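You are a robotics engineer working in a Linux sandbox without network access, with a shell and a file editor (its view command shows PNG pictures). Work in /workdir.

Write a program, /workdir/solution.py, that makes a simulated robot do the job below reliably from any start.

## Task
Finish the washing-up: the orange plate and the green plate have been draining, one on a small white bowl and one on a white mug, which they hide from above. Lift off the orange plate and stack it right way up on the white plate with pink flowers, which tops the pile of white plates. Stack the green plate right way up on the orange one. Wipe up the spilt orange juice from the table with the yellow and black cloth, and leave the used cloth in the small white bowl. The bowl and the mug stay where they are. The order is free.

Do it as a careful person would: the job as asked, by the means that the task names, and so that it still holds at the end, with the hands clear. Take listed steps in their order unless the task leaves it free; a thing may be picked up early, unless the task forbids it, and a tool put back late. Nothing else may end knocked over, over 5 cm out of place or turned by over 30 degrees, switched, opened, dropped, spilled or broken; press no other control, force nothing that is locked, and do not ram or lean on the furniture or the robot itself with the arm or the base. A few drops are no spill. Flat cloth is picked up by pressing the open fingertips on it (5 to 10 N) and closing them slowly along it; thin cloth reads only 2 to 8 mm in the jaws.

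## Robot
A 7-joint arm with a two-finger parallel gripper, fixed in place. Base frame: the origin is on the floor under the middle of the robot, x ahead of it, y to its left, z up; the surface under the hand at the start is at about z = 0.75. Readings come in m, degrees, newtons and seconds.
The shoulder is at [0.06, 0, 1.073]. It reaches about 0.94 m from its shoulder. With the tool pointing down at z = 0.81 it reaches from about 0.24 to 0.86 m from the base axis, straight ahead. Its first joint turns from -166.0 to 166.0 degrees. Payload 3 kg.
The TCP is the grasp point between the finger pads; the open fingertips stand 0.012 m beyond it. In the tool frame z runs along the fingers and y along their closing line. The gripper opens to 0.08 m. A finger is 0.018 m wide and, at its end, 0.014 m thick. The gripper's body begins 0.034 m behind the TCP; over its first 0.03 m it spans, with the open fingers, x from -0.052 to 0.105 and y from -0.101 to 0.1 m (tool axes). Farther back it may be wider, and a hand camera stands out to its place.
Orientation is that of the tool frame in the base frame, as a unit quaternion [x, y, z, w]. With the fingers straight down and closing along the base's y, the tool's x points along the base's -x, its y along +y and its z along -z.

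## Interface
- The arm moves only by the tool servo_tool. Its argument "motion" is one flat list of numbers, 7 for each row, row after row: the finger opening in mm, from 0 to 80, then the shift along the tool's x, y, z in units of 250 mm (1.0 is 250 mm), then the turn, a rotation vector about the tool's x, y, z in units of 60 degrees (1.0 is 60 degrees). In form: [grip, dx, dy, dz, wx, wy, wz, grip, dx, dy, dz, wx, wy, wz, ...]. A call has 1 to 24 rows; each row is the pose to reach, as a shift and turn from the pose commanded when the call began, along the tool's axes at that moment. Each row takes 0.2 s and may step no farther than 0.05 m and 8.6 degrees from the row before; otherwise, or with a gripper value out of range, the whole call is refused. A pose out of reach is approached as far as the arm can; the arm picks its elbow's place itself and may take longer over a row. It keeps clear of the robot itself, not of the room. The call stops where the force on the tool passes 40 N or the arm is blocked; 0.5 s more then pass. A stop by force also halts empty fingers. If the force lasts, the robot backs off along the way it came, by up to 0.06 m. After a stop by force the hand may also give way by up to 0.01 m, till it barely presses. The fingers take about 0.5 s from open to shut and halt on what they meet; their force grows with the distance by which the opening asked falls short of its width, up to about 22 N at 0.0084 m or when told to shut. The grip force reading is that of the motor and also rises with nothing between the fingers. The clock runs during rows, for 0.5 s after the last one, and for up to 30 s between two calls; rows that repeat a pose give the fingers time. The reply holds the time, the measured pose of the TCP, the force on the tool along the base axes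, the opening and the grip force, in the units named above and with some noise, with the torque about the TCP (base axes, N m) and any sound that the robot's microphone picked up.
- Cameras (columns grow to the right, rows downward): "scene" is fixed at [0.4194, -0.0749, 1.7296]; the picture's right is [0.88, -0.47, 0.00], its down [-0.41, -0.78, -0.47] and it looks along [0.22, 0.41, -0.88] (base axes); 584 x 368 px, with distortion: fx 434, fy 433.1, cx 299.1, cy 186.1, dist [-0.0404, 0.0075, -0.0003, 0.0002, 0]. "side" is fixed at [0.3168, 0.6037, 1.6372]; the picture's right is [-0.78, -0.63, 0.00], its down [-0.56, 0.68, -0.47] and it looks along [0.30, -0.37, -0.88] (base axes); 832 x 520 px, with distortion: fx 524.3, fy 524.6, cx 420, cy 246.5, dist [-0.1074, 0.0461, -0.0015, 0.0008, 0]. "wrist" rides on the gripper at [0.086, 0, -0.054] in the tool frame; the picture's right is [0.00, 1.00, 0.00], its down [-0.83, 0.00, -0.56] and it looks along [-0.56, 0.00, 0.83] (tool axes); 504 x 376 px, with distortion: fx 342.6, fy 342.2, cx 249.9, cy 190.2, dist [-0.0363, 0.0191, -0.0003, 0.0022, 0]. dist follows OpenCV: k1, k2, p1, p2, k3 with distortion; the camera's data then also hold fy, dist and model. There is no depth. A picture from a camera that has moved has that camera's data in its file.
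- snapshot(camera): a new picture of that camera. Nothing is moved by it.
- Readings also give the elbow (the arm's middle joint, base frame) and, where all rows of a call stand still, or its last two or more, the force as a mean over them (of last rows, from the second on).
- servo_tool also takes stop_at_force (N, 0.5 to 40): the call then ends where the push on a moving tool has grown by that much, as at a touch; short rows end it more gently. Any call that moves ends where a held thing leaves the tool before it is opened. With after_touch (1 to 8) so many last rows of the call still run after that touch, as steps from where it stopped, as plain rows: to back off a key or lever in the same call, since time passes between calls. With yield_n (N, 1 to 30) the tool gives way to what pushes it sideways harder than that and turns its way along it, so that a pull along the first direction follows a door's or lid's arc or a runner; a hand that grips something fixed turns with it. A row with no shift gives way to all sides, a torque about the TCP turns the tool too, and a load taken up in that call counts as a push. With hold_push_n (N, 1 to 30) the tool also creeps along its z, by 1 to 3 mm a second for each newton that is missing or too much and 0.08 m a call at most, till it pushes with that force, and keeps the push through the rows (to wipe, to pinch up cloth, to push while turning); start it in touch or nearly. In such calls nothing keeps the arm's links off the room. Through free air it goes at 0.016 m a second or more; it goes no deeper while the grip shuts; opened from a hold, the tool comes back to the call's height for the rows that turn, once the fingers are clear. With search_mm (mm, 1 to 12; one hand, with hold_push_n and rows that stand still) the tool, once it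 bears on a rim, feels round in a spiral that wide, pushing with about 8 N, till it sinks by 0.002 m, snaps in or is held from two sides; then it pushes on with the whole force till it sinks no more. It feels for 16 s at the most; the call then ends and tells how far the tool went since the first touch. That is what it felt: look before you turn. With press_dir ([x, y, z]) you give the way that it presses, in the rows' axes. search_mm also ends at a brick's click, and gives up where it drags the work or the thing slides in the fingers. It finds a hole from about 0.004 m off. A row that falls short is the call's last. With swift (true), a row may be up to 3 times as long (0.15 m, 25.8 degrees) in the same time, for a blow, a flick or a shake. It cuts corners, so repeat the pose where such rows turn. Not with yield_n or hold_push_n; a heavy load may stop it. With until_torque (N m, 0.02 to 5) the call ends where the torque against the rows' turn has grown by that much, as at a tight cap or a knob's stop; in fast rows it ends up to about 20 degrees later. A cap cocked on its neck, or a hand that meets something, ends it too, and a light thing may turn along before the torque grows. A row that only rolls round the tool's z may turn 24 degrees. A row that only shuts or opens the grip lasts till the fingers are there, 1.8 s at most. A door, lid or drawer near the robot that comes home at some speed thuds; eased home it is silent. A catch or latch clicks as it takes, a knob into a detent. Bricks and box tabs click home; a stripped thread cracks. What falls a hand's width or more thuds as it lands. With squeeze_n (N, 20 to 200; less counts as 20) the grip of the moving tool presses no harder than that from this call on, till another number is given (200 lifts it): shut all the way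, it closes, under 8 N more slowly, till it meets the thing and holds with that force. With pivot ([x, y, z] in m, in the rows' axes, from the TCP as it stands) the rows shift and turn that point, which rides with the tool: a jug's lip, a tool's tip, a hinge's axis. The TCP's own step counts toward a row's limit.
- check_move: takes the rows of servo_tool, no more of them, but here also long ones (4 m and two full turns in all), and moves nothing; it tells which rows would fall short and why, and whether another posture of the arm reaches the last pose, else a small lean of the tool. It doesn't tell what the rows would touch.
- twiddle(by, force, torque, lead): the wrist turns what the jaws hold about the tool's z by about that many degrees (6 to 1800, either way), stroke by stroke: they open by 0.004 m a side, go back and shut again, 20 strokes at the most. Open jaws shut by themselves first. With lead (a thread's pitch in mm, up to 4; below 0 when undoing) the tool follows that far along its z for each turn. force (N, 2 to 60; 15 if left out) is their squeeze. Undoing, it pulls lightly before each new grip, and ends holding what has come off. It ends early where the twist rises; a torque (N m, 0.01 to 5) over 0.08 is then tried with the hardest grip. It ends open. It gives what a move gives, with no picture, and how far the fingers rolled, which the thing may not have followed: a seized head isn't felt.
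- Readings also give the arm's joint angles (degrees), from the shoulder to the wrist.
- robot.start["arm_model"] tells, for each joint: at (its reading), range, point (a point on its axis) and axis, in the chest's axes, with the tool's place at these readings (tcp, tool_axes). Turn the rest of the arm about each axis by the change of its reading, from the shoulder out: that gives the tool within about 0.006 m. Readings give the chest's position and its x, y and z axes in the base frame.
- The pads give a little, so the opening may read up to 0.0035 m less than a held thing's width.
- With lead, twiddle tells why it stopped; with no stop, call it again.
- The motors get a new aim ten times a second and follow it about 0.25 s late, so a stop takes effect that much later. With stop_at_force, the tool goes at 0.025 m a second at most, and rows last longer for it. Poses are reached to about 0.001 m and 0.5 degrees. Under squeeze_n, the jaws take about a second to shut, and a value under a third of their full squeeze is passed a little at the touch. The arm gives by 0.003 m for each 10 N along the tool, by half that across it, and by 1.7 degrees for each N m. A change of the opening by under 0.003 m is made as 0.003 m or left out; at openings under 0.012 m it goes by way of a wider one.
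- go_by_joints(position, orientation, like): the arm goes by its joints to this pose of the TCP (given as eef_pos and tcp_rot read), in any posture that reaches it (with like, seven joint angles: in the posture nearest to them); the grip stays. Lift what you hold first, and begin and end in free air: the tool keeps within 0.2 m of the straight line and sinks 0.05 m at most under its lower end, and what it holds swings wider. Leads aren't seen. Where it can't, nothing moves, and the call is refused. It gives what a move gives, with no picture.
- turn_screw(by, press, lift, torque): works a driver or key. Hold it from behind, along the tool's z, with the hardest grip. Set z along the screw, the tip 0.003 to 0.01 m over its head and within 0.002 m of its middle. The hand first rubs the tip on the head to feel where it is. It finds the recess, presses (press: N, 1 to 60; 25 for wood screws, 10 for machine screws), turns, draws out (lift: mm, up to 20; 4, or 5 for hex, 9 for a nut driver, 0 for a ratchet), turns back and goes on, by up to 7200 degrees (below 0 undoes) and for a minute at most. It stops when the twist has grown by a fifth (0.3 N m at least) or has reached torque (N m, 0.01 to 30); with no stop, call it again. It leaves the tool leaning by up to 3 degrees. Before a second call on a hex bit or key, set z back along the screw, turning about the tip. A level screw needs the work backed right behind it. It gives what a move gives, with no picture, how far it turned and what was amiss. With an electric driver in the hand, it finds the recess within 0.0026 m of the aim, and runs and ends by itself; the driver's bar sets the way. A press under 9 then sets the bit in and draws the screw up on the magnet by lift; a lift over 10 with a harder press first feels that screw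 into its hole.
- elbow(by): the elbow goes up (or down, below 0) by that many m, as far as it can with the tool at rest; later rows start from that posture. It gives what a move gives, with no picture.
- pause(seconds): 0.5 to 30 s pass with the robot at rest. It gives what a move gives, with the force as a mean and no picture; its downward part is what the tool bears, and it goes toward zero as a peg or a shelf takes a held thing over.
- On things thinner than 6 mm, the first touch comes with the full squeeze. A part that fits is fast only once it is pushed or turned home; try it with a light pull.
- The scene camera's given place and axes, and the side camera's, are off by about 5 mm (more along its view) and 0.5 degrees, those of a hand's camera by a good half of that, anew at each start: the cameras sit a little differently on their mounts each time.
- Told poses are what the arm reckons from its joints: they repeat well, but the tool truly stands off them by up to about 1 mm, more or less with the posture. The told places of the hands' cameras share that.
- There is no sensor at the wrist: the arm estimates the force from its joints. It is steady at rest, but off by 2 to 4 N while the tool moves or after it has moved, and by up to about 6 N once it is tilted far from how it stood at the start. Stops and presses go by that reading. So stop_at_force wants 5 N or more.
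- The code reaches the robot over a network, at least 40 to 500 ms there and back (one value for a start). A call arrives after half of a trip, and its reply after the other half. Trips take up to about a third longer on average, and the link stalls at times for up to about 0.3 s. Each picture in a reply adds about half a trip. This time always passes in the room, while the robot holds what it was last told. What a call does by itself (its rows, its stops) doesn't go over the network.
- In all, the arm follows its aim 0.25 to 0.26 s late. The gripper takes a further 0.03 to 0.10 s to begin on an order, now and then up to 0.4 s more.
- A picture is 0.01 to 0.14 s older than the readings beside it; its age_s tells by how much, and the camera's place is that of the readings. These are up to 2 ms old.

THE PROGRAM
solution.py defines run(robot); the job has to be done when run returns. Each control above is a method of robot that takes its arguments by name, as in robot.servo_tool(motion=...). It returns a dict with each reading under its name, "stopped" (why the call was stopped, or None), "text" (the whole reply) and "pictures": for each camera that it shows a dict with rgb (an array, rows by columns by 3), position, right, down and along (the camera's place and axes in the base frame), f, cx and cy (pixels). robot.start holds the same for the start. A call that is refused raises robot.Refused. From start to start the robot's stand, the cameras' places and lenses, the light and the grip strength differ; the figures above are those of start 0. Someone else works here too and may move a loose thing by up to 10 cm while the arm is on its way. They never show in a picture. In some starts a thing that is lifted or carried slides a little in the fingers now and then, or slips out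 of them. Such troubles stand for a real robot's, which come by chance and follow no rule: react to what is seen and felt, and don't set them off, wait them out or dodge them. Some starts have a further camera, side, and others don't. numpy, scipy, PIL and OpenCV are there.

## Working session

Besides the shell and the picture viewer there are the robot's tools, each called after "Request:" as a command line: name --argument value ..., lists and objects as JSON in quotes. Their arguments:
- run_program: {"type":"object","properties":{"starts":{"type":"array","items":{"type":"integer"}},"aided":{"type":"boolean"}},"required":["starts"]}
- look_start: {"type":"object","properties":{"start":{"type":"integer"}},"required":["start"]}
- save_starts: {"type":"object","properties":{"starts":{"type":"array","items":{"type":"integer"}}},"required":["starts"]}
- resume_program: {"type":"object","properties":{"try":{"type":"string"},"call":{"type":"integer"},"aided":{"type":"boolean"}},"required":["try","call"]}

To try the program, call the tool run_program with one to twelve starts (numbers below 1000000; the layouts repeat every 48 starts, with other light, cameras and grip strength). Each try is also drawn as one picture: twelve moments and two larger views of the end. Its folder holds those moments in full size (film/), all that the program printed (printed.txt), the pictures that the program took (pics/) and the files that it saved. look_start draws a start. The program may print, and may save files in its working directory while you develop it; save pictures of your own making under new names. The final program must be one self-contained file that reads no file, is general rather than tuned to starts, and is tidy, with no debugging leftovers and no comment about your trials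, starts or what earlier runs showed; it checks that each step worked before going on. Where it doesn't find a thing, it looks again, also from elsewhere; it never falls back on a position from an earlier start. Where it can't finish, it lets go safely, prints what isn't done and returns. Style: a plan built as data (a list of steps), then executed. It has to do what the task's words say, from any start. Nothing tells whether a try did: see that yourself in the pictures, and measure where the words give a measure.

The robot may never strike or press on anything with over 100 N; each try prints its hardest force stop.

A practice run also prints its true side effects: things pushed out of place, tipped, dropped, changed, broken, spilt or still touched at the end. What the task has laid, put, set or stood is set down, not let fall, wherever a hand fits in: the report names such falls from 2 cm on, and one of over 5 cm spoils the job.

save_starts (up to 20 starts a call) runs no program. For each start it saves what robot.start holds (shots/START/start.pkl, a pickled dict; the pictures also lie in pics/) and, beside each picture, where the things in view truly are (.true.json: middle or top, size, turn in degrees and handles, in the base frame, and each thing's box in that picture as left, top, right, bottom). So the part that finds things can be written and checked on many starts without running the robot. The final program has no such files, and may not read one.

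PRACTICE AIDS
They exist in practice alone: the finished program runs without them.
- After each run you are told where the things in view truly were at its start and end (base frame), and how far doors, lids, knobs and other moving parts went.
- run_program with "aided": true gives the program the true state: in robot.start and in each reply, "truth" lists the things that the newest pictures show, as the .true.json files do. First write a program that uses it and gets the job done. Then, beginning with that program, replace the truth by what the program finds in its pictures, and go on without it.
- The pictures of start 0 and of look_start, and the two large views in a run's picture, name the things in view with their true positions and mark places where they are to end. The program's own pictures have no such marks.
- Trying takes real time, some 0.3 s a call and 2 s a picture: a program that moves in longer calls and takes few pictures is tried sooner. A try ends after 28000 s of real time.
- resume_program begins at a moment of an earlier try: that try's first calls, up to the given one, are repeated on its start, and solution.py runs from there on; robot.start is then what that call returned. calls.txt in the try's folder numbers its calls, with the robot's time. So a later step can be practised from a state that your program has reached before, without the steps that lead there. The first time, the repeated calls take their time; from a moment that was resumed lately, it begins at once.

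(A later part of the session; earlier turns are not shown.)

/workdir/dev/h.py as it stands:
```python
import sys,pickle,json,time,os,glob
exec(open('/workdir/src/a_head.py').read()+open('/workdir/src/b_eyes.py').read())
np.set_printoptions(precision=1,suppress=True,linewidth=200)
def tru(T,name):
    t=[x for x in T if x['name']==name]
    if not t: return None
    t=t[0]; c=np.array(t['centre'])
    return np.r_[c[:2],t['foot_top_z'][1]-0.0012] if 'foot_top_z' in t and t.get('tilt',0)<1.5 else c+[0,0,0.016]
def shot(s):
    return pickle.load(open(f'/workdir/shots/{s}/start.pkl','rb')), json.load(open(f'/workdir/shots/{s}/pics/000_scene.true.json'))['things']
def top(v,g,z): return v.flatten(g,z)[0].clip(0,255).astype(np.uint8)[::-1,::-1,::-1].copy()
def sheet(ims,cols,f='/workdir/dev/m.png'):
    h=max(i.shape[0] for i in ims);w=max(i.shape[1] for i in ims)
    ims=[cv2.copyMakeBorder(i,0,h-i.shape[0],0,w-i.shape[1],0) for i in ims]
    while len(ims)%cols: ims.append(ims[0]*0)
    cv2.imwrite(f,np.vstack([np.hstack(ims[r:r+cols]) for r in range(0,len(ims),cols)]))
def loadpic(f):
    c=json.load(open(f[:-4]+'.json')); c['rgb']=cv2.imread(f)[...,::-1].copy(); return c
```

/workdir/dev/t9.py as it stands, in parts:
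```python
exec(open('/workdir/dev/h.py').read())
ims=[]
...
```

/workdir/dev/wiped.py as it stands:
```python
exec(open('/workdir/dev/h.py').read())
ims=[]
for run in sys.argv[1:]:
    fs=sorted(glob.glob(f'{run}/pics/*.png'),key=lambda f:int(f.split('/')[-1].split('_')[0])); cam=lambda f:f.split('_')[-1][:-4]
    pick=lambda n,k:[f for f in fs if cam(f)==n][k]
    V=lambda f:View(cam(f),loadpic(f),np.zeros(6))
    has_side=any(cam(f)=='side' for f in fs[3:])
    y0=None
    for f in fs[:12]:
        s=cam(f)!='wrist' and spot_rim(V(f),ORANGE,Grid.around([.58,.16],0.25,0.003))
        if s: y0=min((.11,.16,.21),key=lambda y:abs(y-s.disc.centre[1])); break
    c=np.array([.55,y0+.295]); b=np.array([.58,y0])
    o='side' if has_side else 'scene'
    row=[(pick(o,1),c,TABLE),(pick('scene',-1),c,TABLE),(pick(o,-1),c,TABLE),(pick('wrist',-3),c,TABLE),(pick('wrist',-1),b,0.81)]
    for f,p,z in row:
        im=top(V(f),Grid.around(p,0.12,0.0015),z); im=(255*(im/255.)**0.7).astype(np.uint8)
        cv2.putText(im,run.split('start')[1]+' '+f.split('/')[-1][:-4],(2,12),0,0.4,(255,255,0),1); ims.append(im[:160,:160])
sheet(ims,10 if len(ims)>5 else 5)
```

Request:
run_program --starts '[4812,9617,20231,48016,77777,123456,240005,314159,480020,555555,720008,999999]' --aided false

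```text
start 4812: the program ran to its end; ended at 203 s after 135 calls; force stops 0; side effects: none; picture: runs/024_start4812/film.png
truly, at the start (base frame, m): plastic plate middle [0.58, 0.21, 0.819], turned -90.0 degrees; flowered plate middle [0.886, 0.262, 0.802], turned -90.0 degrees; ribbed plate middle [0.39, 0.35, 0.847], turned -90.0 degrees; microfibre cloth middle [0.715, 0.514, 0.768], its own corners [[0.606, 0.546, 0.755], [0.715, 0.51, 0.753], [0.763, 0.473, 0.753], [0.717, 0.51, 0.791]], 31% lying open; cereal bowl middle [0.58, 0.21, 0.784], turned -90.0 degrees; tumbler middle [0.61, -0.025, 0.796], turned -90.0 degrees; tumbler middle [0.622, -0.118, 0.796], turned -90.0 degrees; spoon middle [0.548, -0.34, 0.759], turned 93.0 degrees; spoon middle [0.592, -0.34, 0.759], turned 88.0 degrees
truly, at the end (base frame, m): plastic plate middle [0.884, 0.265, 0.814], turned -46.0 degrees; flowered plate middle [0.885, 0.263, 0.802], turned -90.0 degrees; ribbed plate middle [0.885, 0.268, 0.82], turned -66.0 degrees; microfibre cloth middle [0.584, 0.208, 0.791], its own corners [[0.536, 0.213, 0.772], [0.596, 0.211, 0.806], [0.56, 0.151, 0.807], [0.596, 0.257, 0.776]], 17% lying open; cereal bowl middle [0.58, 0.21, 0.784], turned -90.0 degrees; hanging loop middle [0.551, 0.149, 0.823]; enamel mug middle [0.39, 0.335, 0.79], turned -90.0 degrees; tumbler middle [0.61, -0.025, 0.796], turned -90.0 degrees; tumbler middle [0.622, -0.118, 0.796], turned -90.0 degrees
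truly, parts that move: room door turns from 0 (shut) to 85 (open) degrees: 0 at the start, 0 to 0 on the way, 0 at the end
The washing-up is finished.

start 9617: the program ran to its end; ended at 176 s after 135 calls; force stops 0; side effects: none; picture: runs/024_start9617/film.png
truly, at the start (base frame, m): plastic plate middle [0.58, 0.11, 0.819], turned -90.0 degrees; flowered plate middle [0.886, 0.161, 0.802], turned -90.0 degrees; ribbed plate middle [0.39, 0.25, 0.847], turned -90.0 degrees; microfibre cloth middle [0.715, 0.413, 0.768], its own corners [[0.606, 0.446, 0.755], [0.715, 0.41, 0.753], [0.763, 0.373, 0.753], [0.717, 0.41, 0.791]], 31% lying open; cereal bowl middle [0.58, 0.11, 0.784], turned -90.0 degrees; enamel mug middle [0.39, 0.235, 0.79], turned -90.0 degrees; tumbler middle [0.61, -0.125, 0.796], turned -90.0 degrees; hanging loop middle [0.754, 0.345, 0.753]; tumbler middle [0.622, -0.218, 0.796], turned -90.0 degrees; large soup plate middle [0.88, 0.17, 0.787], turned -90.0 degrees; lettered plate middle [0.885, 0.161, 0.794], turned -90.0 degrees; large soup plate middle [0.884, 0.174, 0.777], turned 40.0 degrees; large soup plate middle [0.884, 0.173, 0.769], turned -80.0 degrees
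truly, at the end (base frame, m): plastic plate middle [0.884, 0.164, 0.814], turned -42.0 degrees; flowered plate middle [0.886, 0.162, 0.802], turned -90.0 degrees; ribbed plate middle [0.89, 0.165, 0.821], turned -64.0 degrees; microfibre cloth middle [0.571, 0.108, 0.793], its own corners [[0.576, 0.114, 0.761], [0.595, 0.127, 0.796], [0.615, 0.058, 0.805], [0.567, 0.08, 0.761]], 16% lying open; cereal bowl middle [0.578, 0.11, 0.784], turned -90.0 degrees; hanging loop middle [0.599, 0.064, 0.783]; enamel mug middle [0.39, 0.235, 0.79], turned -90.0 degrees; tumbler middle [0.61, -0.125, 0.796], turned -90.0 degrees; tumbler middle [0.622, -0.218, 0.796], turned -90.0 degrees
truly, parts that move: room door turns from 0 (shut) to 85 (open) degrees: 0 at the start, 0 to 0 on the way, 0 at the end
The washing-up is finished.

start 20231: the program ran to its end; ended at 222 s after 135 calls; force stops 0; side effects: none; picture: runs/024_start20231/film.png
truly, at the start (base frame, m): plastic plate middle [0.58, 0.11, 0.819], turned -90.0 degrees; flowered plate middle [0.886, 0.162, 0.802], turned -90.0 degrees; ribbed plate middle [0.39, 0.25, 0.847], turned -90.0 degrees; microfibre cloth middle [0.715, 0.414, 0.768], its own corners [[0.606, 0.446, 0.755], [0.715, 0.41, 0.753], [0.763, 0.373, 0.753], [0.717, 0.41, 0.791]], 31% lying open; tumbler middle [0.61, -0.125, 0.796], turned -90.0 degrees
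truly, at the end (base frame, m): plastic plate middle [0.885, 0.165, 0.814], turned -43.0 degrees; flowered plate middle [0.886, 0.162, 0.802], turned -90.0 degrees; ribbed plate middle [0.889, 0.164, 0.821], turned -66.0 degrees; microfibre cloth middle [0.581, 0.116, 0.792], its own corners [[0.584, 0.071, 0.774], [0.584, 0.123, 0.814], [0.603, 0.066, 0.78], [0.564, 0.141, 0.764]], 17% lying open; cereal bowl middle [0.58, 0.11, 0.784], turned -90.0 degrees; enamel mug middle [0.39, 0.235, 0.79], turned -90.0 degrees; tumbler middle [0.61, -0.125, 0.796], turned -90.0 degrees; tumbler middle [0.622, -0.218, 0.796], turned -90.0 degrees
truly, parts that move: room door turns from 0 (shut) to 85 (open) degrees: 0 at the start, 0 to 0 on the way, 0 at the end
The washing-up is finished.

start 48016: the program ran to its end; ended at 195 s after 139 calls; force stops 0; side effects: none; picture: runs/024_start48016/film.png
truly, at the start (base frame, m): plastic plate middle [0.58, 0.21, 0.819], turned -90.0 degrees; flowered plate middle [0.886, 0.261, 0.802], turned -90.0 degrees; ribbed plate middle [0.39, 0.35, 0.847], turned -90.0 degrees; microfibre cloth middle [0.715, 0.513, 0.768], its own corners [[0.607, 0.546, 0.755], [0.715, 0.51, 0.753], [0.763, 0.473, 0.753], [0.717, 0.51, 0.791]], 31% lying open; cereal bowl middle [0.58, 0.21, 0.784], turned -90.0 degrees; enamel mug middle [0.39, 0.335, 0.79], turned -90.0 degrees
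truly, at the end (base frame, m): plastic plate middle [0.88, 0.268, 0.815], turned -47.0 degrees; flowered plate middle [0.885, 0.264, 0.802], turned -89.0 degrees; ribbed plate middle [0.88, 0.27, 0.821], turned -67.0 degrees; microfibre cloth middle [0.576, 0.215, 0.79], its own corners [[0.588, 0.188, 0.76], [0.567, 0.21, 0.791], [0.639, 0.22, 0.791], [0.571, 0.198, 0.76]], 18% lying open; cereal bowl middle [0.58, 0.21, 0.784], turned -90.0 degrees; enamel mug middle [0.39, 0.335, 0.79], turned -90.0 degrees; tumbler middle [0.61, -0.025, 0.796], turned -90.0 degrees; tumbler middle [0.622, -0.118, 0.796], turned -90.0 degrees
truly, parts that move: room door turns from 0 (shut) to 85 (open) degrees: 0 at the start, 0 to 0 on the way, 0 at the end
The washing-up is finished.

start 77777: the program ran to its end; ended at 231 s after 135 calls; force stops 0; side effects: none; picture: runs/024_start77777/film.png
truly, at the start (base frame, m): plastic plate middle [0.58, 0.11, 0.819], turned -90.0 degrees; flowered plate middle [0.886, 0.162, 0.802], turned -90.0 degrees; ribbed plate middle [0.39, 0.25, 0.847], turned -90.0 degrees; microfibre cloth middle [0.715, 0.414, 0.768], its own corners [[0.606, 0.446, 0.755], [0.715, 0.41, 0.753], [0.763, 0.373, 0.753], [0.717, 0.41, 0.791]], 31% lying open; cereal bowl middle [0.58, 0.11, 0.784], turned -90.0 degrees; enamel mug middle [0.39, 0.235, 0.79], turned -90.0 degrees; tumbler middle [0.61, -0.125, 0.796], turned -90.0 degrees
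truly, at the end (base frame, m): plastic plate middle [0.885, 0.165, 0.814], turned -43.0 degrees; flowered plate middle [0.886, 0.162, 0.802], turned -90.0 degrees; ribbed plate middle [0.889, 0.164, 0.821], turned -65.0 degrees; microfibre cloth middle [0.58, 0.115, 0.791], its own corners [[0.58, 0.081, 0.761], [0.584, 0.128, 0.807], [0.61, 0.061, 0.787], [0.569, 0.094, 0.761]], 16% lying open; cereal bowl middle [0.58, 0.11, 0.784], turned -90.0 degrees; hanging loop middle [0.589, 0.07, 0.773]; enamel mug middle [0.39, 0.235, 0.79], turned -90.0 degrees; tumbler middle [0.61, -0.125, 0.796], turned -90.0 degrees; tumbler middle [0.622, -0.218, 0.796], turned -90.0 degrees
truly, parts that move: room door turns from 0 (shut) to 85 (open) degrees: 0 at the start, 0 to 0 on the way, 0 at the end
The washing-up is finished.

start 123456: the program ran to its end; ended at 181 s after 135 calls; force stops 0; side effects: none; picture: runs/024_start123456/film.png
truly, at the start (base frame, m): plastic plate middle [0.58, 0.21, 0.819], turned -90.0 degrees; flowered plate middle [0.886, 0.262, 0.802], turned -90.0 degrees; ribbed plate middle [0.39, 0.35, 0.847], turned -90.0 degrees; microfibre cloth middle [0.715, 0.514, 0.768], its own corners [[0.606, 0.546, 0.755], [0.715, 0.51, 0.753], [0.763, 0.473, 0.753], [0.717, 0.51, 0.791]], 31% lying open; tumbler middle [0.622, -0.118, 0.796], turned -90.0 degrees; tumbler middle [0.61, -0.025, 0.796], turned -90.0 degrees; spoon middle [0.548, -0.34, 0.759], turned 93.0 degrees; spoon middle [0.592, -0.34, 0.759], turned 88.0 degrees; fork middle [0.636, -0.34, 0.761], turned 92.0 degrees
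truly, at the end (base frame, m): plastic plate middle [0.884, 0.264, 0.814], turned -47.0 degrees; flowered plate middle [0.886, 0.262, 0.802], turned -90.0 degrees; ribbed plate middle [0.886, 0.265, 0.82], turned -69.0 degrees; microfibre cloth middle [0.575, 0.213, 0.793], its own corners [[0.584, 0.18, 0.765], [0.567, 0.229, 0.798], [0.621, 0.17, 0.787], [0.56, 0.21, 0.76]], 16% lying open; cereal bowl middle [0.58, 0.21, 0.784], turned -90.0 degrees; enamel mug middle [0.39, 0.335, 0.79], turned -90.0 degrees; tumbler middle [0.61, -0.025, 0.796], turned -90.0 degrees; tumbler middle [0.622, -0.118, 0.796], turned -90.0 degrees
truly, parts that move: room door turns from 0 (shut) to 85 (open) degrees: 0 at the start, 0 to 0 on the way, 0 at the end
The washing-up is finished.

start 240005: the program ran to its end; ended at 171 s after 135 calls; force stops 0; side effects: none; picture: runs/024_start240005/film.png
truly, at the start (base frame, m): plastic plate middle [0.58, 0.11, 0.819], turned -90.0 degrees; flowered plate middle [0.886, 0.161, 0.802], turned -90.0 degrees; ribbed plate middle [0.39, 0.25, 0.847], turned -90.0 degrees; microfibre cloth middle [0.715, 0.413, 0.768], its own corners [[0.606, 0.446, 0.755], [0.715, 0.41, 0.753], [0.763, 0.373, 0.753], [0.717, 0.41, 0.791]], 31% lying open; cereal bowl middle [0.58, 0.11, 0.784], turned -90.0 degrees; enamel mug middle [0.39, 0.235, 0.79], turned -90.0 degrees; tumbler middle [0.61, -0.125, 0.796], turned -90.0 degrees
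truly, at the end (base frame, m): plastic plate middle [0.885, 0.165, 0.814], turned -43.0 degrees; flowered plate middle [0.886, 0.162, 0.802], turned -90.0 degrees; ribbed plate middle [0.888, 0.165, 0.821], turned -64.0 degrees; microfibre cloth middle [0.579, 0.116, 0.793], its own corners [[0.551, 0.068, 0.778], [0.586, 0.129, 0.807], [0.632, 0.088, 0.785], [0.559, 0.16, 0.783]], 16% lying open; cereal bowl middle [0.58, 0.11, 0.784], turned -90.0 degrees; enamel mug middle [0.39, 0.235, 0.79], turned -90.0 degrees; tumbler middle [0.61, -0.125, 0.796], turned -90.0 degrees; tumbler middle [0.622, -0.218, 0.796], turned -90.0 degrees
truly, parts that move: room door turns from 0 (shut) to 85 (open) degrees: 0 at the start, 0 to 0 on the way, 0 at the end
The washing-up is finished.

start 314159: the program ran to its end; ended at 206 s after 135 calls; force stops 0; side effects: none; picture: runs/024_start314159/film.png
truly, at the start (base frame, m): plastic plate middle [0.58, 0.16, 0.819], turned -90.0 degrees; flowered plate middle [0.886, 0.211, 0.802], turned -90.0 degrees; ribbed plate middle [0.39, 0.3, 0.847], turned -90.0 degrees; microfibre cloth middle [0.715, 0.463, 0.768], its own corners [[0.607, 0.496, 0.755], [0.715, 0.46, 0.753], [0.763, 0.423, 0.753], [0.717, 0.46, 0.791]], 31% lying open; cereal bowl middle [0.58, 0.16, 0.784], turned -90.0 degrees; enamel mug middle [0.39, 0.285, 0.79], turned -90.0 degrees; tumbler middle [0.61, -0.075, 0.796], turned -90.0 degrees; hanging loop middle [0.754, 0.395, 0.753]
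truly, at the end (base frame, m): plastic plate middle [0.886, 0.214, 0.814], turned -45.0 degrees; flowered plate middle [0.886, 0.211, 0.802], turned -90.0 degrees; ribbed plate middle [0.89, 0.213, 0.821], turned -66.0 degrees; microfibre cloth middle [0.581, 0.164, 0.791], its own corners [[0.561, 0.128, 0.766], [0.585, 0.176, 0.808], [0.611, 0.104, 0.808], [0.58, 0.142, 0.761]], 18% lying open; cereal bowl middle [0.58, 0.16, 0.784], turned -90.0 degrees; hanging loop middle [0.603, 0.097, 0.821]; enamel mug middle [0.39, 0.285, 0.79], turned -90.0 degrees; tumbler middle [0.61, -0.075, 0.796], turned -90.0 degrees; tumbler middle [0.622, -0.168, 0.796], turned -90.0 degrees
truly, parts that move: room door turns from 0 (shut) to 85 (open) degrees: 0 at the start, 0 to 0 on the way, 0 at the end
The washing-up is finished.

start 480020: the program ran to its end; ended at 195 s after 135 calls; force stops 0; side effects: none; picture: runs/024_start480020/film.png
truly, at the start (base frame, m): plastic plate middle [0.58, 0.11, 0.819], turned -90.0 degrees; flowered plate middle [0.886, 0.162, 0.802], turned -90.0 degrees; ribbed plate middle [0.39, 0.25, 0.847], turned -90.0 degrees; microfibre cloth middle [0.715, 0.414, 0.768], its own corners [[0.606, 0.446, 0.755], [0.715, 0.41, 0.753], [0.763, 0.373, 0.753], [0.717, 0.41, 0.791]], 31% lying open; cereal bowl middle [0.58, 0.11, 0.784], turned -90.0 degrees; enamel mug middle [0.39, 0.235, 0.79], turned -90.0 degrees
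truly, at the end (base frame, m): plastic plate middle [0.885, 0.165, 0.814], turned -43.0 degrees; flowered plate middle [0.886, 0.162, 0.802], turned -90.0 degrees; ribbed plate middle [0.884, 0.169, 0.821], turned -71.0 degrees; microfibre cloth middle [0.579, 0.102, 0.792], its own corners [[0.582, 0.096, 0.762], [0.566, 0.107, 0.796], [0.634, 0.11, 0.786], [0.559, 0.083, 0.762]], 18% lying open; cereal bowl middle [0.581, 0.107, 0.784], turned -90.0 degrees; hanging loop middle [0.624, 0.095, 0.779]; enamel mug middle [0.39, 0.235, 0.79], turned -90.0 degrees; tumbler middle [0.61, -0.125, 0.796], turned -90.0 degrees; tumbler middle [0.622, -0.218, 0.796], turned -90.0 degrees
truly, parts that move: room door turns from 0 (shut) to 85 (open) degrees: 0 at the start, 0 to 0 on the way, 0 at the end
The washing-up is finished.

start 555555: the program ran to its end; ended at 173 s after 135 calls; force stops 0; side effects: none; picture: runs/024_start555555/film.png
truly, at the start (base frame, m): plastic plate middle [0.58, 0.16, 0.819], turned -90.0 degrees; flowered plate middle [0.886, 0.212, 0.802], turned -90.0 degrees; ribbed plate middle [0.39, 0.3, 0.847], turned -90.0 degrees; microfibre cloth middle [0.715, 0.464, 0.768], its own corners [[0.606, 0.496, 0.755], [0.715, 0.46, 0.753], [0.763, 0.423, 0.753], [0.717, 0.46, 0.791]], 31% lying open; cereal bowl middle [0.58, 0.16, 0.784], turned -90.0 degrees; tumbler middle [0.61, -0.075, 0.796], turned -90.0 degrees; tumbler middle [0.622, -0.168, 0.796], turned -90.0 degrees; enamel mug middle [0.39, 0.285, 0.79], turned -90.0 degrees
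truly, at the end (base frame, m): plastic plate middle [0.885, 0.215, 0.814], turned -45.0 degrees; flowered plate middle [0.886, 0.212, 0.802], turned -90.0 degrees; ribbed plate middle [0.887, 0.214, 0.82], turned -67.0 degrees; microfibre cloth middle [0.575, 0.167, 0.791], its own corners [[0.568, 0.125, 0.766], [0.58, 0.181, 0.799], [0.624, 0.124, 0.786], [0.594, 0.189, 0.761]], 17% lying open; cereal bowl middle [0.58, 0.16, 0.784], turned -90.0 degrees; hanging loop middle [0.603, 0.118, 0.783]; enamel mug middle [0.39, 0.285, 0.79], turned -90.0 degrees; tumbler middle [0.61, -0.075, 0.796], turned -90.0 degrees; tumbler middle [0.622, -0.168, 0.796], turned -90.0 degrees
truly, parts that move: room door turns from 0 (shut) to 85 (open) degrees: 0 at the start, 0 to 0 on the way, 0 at the end
The washing-up is finished.

start 720008: the program ran to its end; ended at 179 s after 135 calls; force stops 0; side effects: none; picture: runs/024_start720008/film.png
truly, at the start (base frame, m): plastic plate middle [0.58, 0.21, 0.819], turned -90.0 degrees; flowered plate middle [0.886, 0.261, 0.802], turned -90.0 degrees; ribbed plate middle [0.39, 0.35, 0.847], turned -90.0 degrees; microfibre cloth middle [0.715, 0.513, 0.768], its own corners [[0.607, 0.546, 0.755], [0.715, 0.51, 0.753], [0.763, 0.473, 0.753], [0.717, 0.51, 0.791]], 31% lying open; cereal bowl middle [0.58, 0.21, 0.784], turned -90.0 degrees; tumbler middle [0.622, -0.118, 0.796], turned -90.0 degrees; tumbler middle [0.61, -0.025, 0.796], turned -90.0 degrees; spoon middle [0.548, -0.34, 0.759], turned 93.0 degrees; spoon middle [0.592, -0.34, 0.759], turned 88.0 degrees; fork middle [0.636, -0.34, 0.761], turned 92.0 degrees
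truly, at the end (base frame, m): plastic plate middle [0.884, 0.264, 0.814], turned -47.0 degrees; flowered plate middle [0.885, 0.262, 0.802], turned -90.0 degrees; ribbed plate middle [0.888, 0.263, 0.82], turned -66.0 degrees; microfibre cloth middle [0.582, 0.21, 0.792], its own corners [[0.526, 0.215, 0.783], [0.593, 0.22, 0.799], [0.568, 0.129, 0.823], [0.624, 0.244, 0.785]], 19% lying open; cereal bowl middle [0.58, 0.21, 0.784], turned -90.0 degrees; hanging loop middle [0.581, 0.12, 0.813]; enamel mug middle [0.39, 0.335, 0.79], turned -90.0 degrees; tumbler middle [0.61, -0.025, 0.796], turned -90.0 degrees; tumbler middle [0.622, -0.118, 0.796], turned -90.0 degrees
truly, parts that move: room door turns from 0 (shut) to 85 (open) degrees: 0 at the start, 0 to 0 on the way, 0 at the end
The washing-up is finished.

start 999999: the program ran to its end; ended at 178 s after 135 calls; force stops 0; side effects: none; picture: runs/024_start999999/film.png
truly, at the start (base frame, m): plastic plate middle [0.58, 0.16, 0.819], turned -90.0 degrees; flowered plate middle [0.886, 0.212, 0.802], turned -90.0 degrees; ribbed plate middle [0.39, 0.3, 0.847], turned -90.0 degrees; microfibre cloth middle [0.715, 0.464, 0.768], its own corners [[0.606, 0.496, 0.755], [0.715, 0.46, 0.753], [0.763, 0.423, 0.753], [0.717, 0.46, 0.791]], 31% lying open; tumbler middle [0.61, -0.075, 0.796], turned -90.0 degrees; tumbler middle [0.622, -0.168, 0.796], turned -90.0 degrees
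truly, at the end (base frame, m): plastic plate middle [0.885, 0.215, 0.814], turned -44.0 degrees; flowered plate middle [0.885, 0.212, 0.802], turned -90.0 degrees; ribbed plate middle [0.887, 0.213, 0.82], turned -67.0 degrees; microfibre cloth middle [0.58, 0.164, 0.791], its own corners [[0.565, 0.123, 0.768], [0.579, 0.173, 0.802], [0.644, 0.137, 0.82], [0.549, 0.194, 0.773]], 17% lying open; cereal bowl middle [0.58, 0.16, 0.784], turned -90.0 degrees; hanging loop middle [0.633, 0.137, 0.794]; enamel mug middle [0.39, 0.285, 0.79], turned -90.0 degrees; tumbler middle [0.61, -0.075, 0.796], turned -90.0 degrees; tumbler middle [0.622, -0.168, 0.796], turned -90.0 degrees
truly, parts that move: room door turns from 0 (shut) to 85 (open) degrees: 0 at the start, 0 to 0 on the way, 0 at the end
The washing-up is finished.
```

```bash
cd /workdir && python dev/wiped.py runs/024_start* && cmp solution.py dev/final_019.py && echo same; grep -nE "open\(|imwrite|imread|pickle|truth|TODO|debug|sleep" solution.py; python -m pyflakes solution.py 2>&1 | head; grep -n "print(" solution.py
```

```text
same
python3.13: No module named pyflakes
1181:        print(f"Not yet ({step.goal}): {reason}.")
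1196:        print(f"Not done: {goal} ({reason}).")
1198:        print("The washing-up is finished.")
```

View /workdir/dev/m.png

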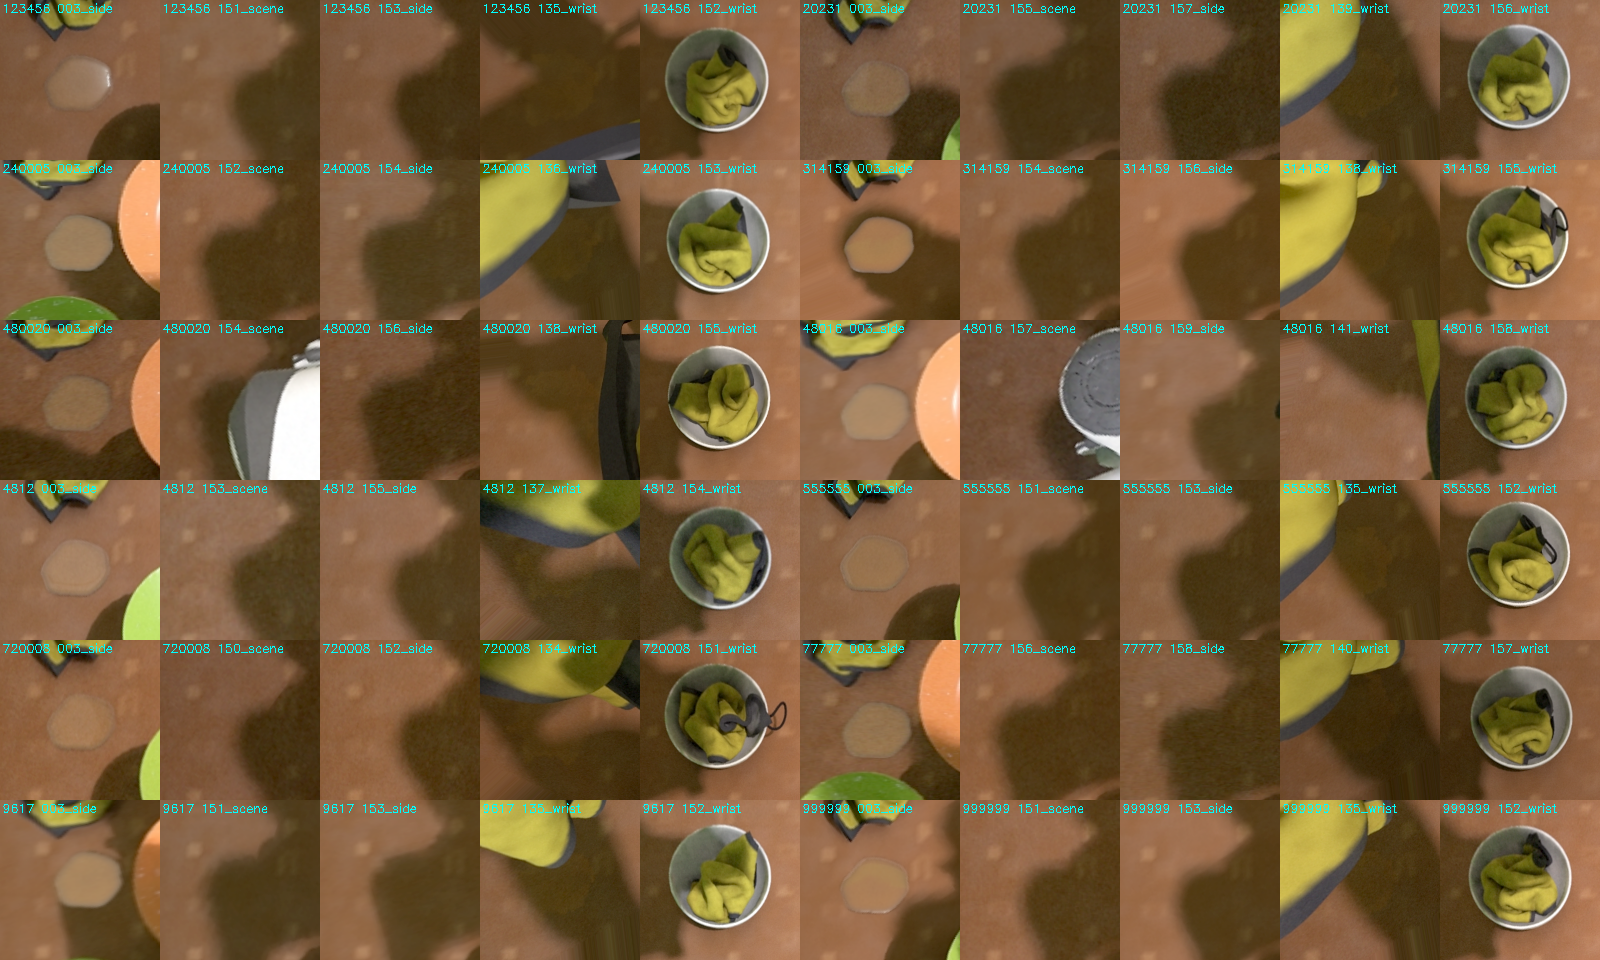

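```bash
cd /workdir && cat > /tmp/e.py <<'E'
exec(open('/workdir/dev/h.py').read())
ims=[]
for run in sorted(glob.glob('runs/019_start*'))+sorted(glob.glob('runs/024_start*')):
    im=cv2.imread(sorted(glob.glob(run+'/film/*.png'))[-1]); im=cv2.resize(im,(320,200),interpolation=cv2.INTER_AREA)
    cv2.putText(im,run.split('start')[1],(2,14),0,0.5,(255,255,0),1); ims.append(im)
sheet(ims,5,'/workdir/dev/ends.png')
E
python /tmp/e.py
```

```text
(no output)
```

View /workdir/dev/ends.png

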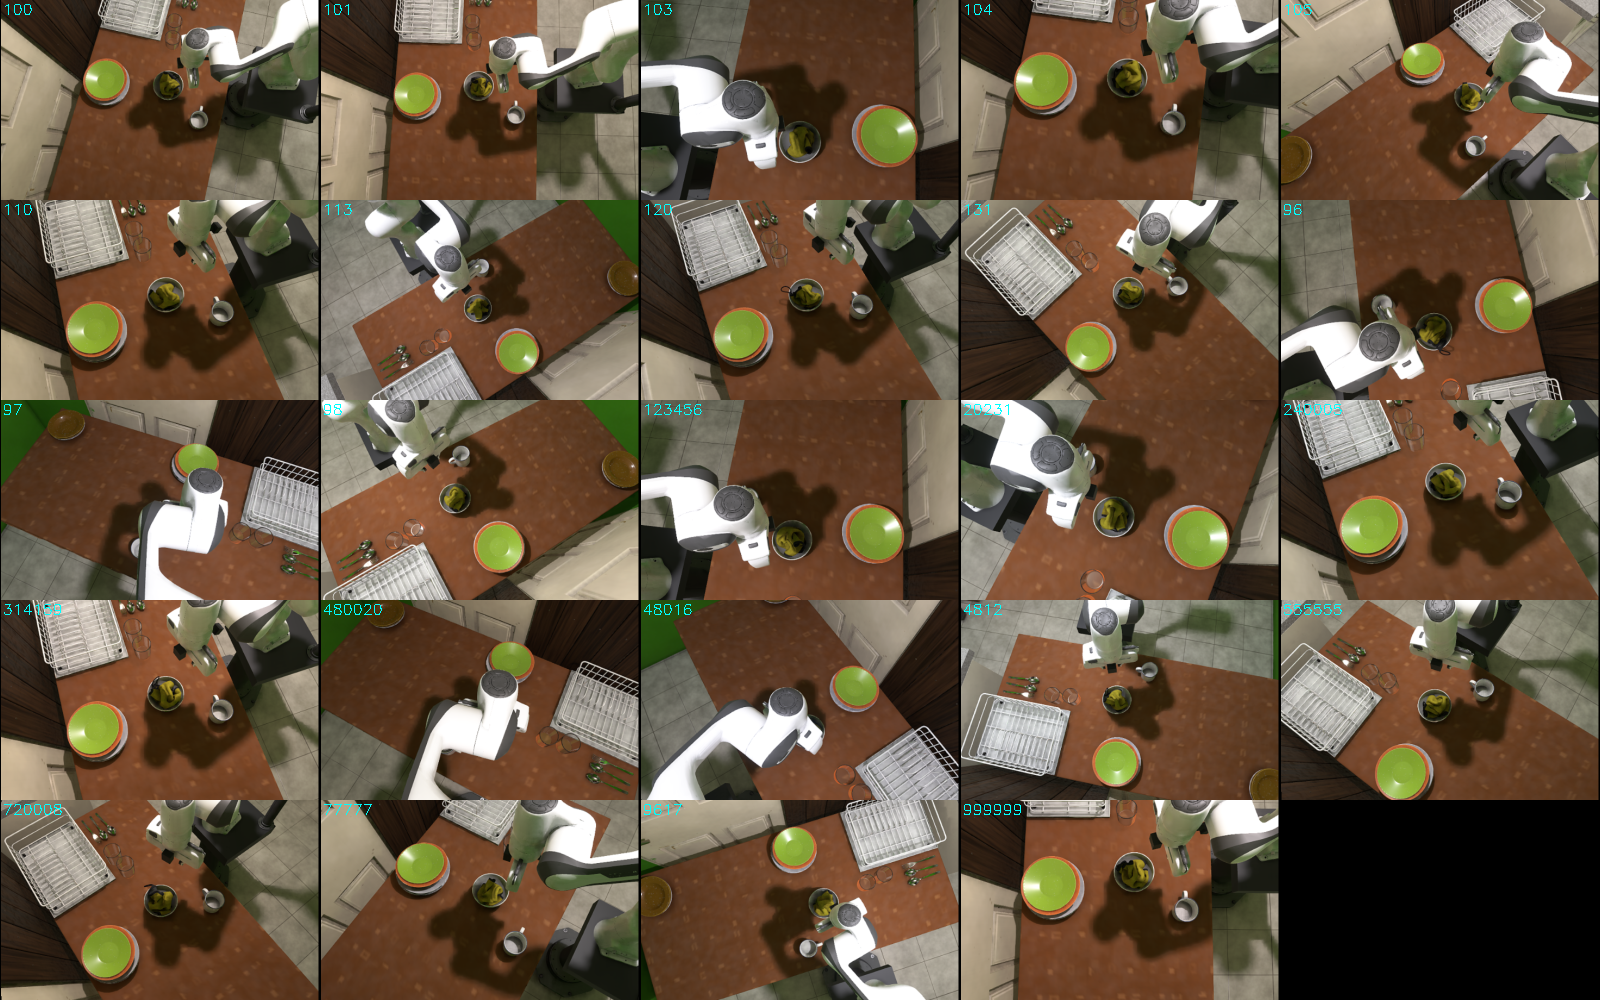

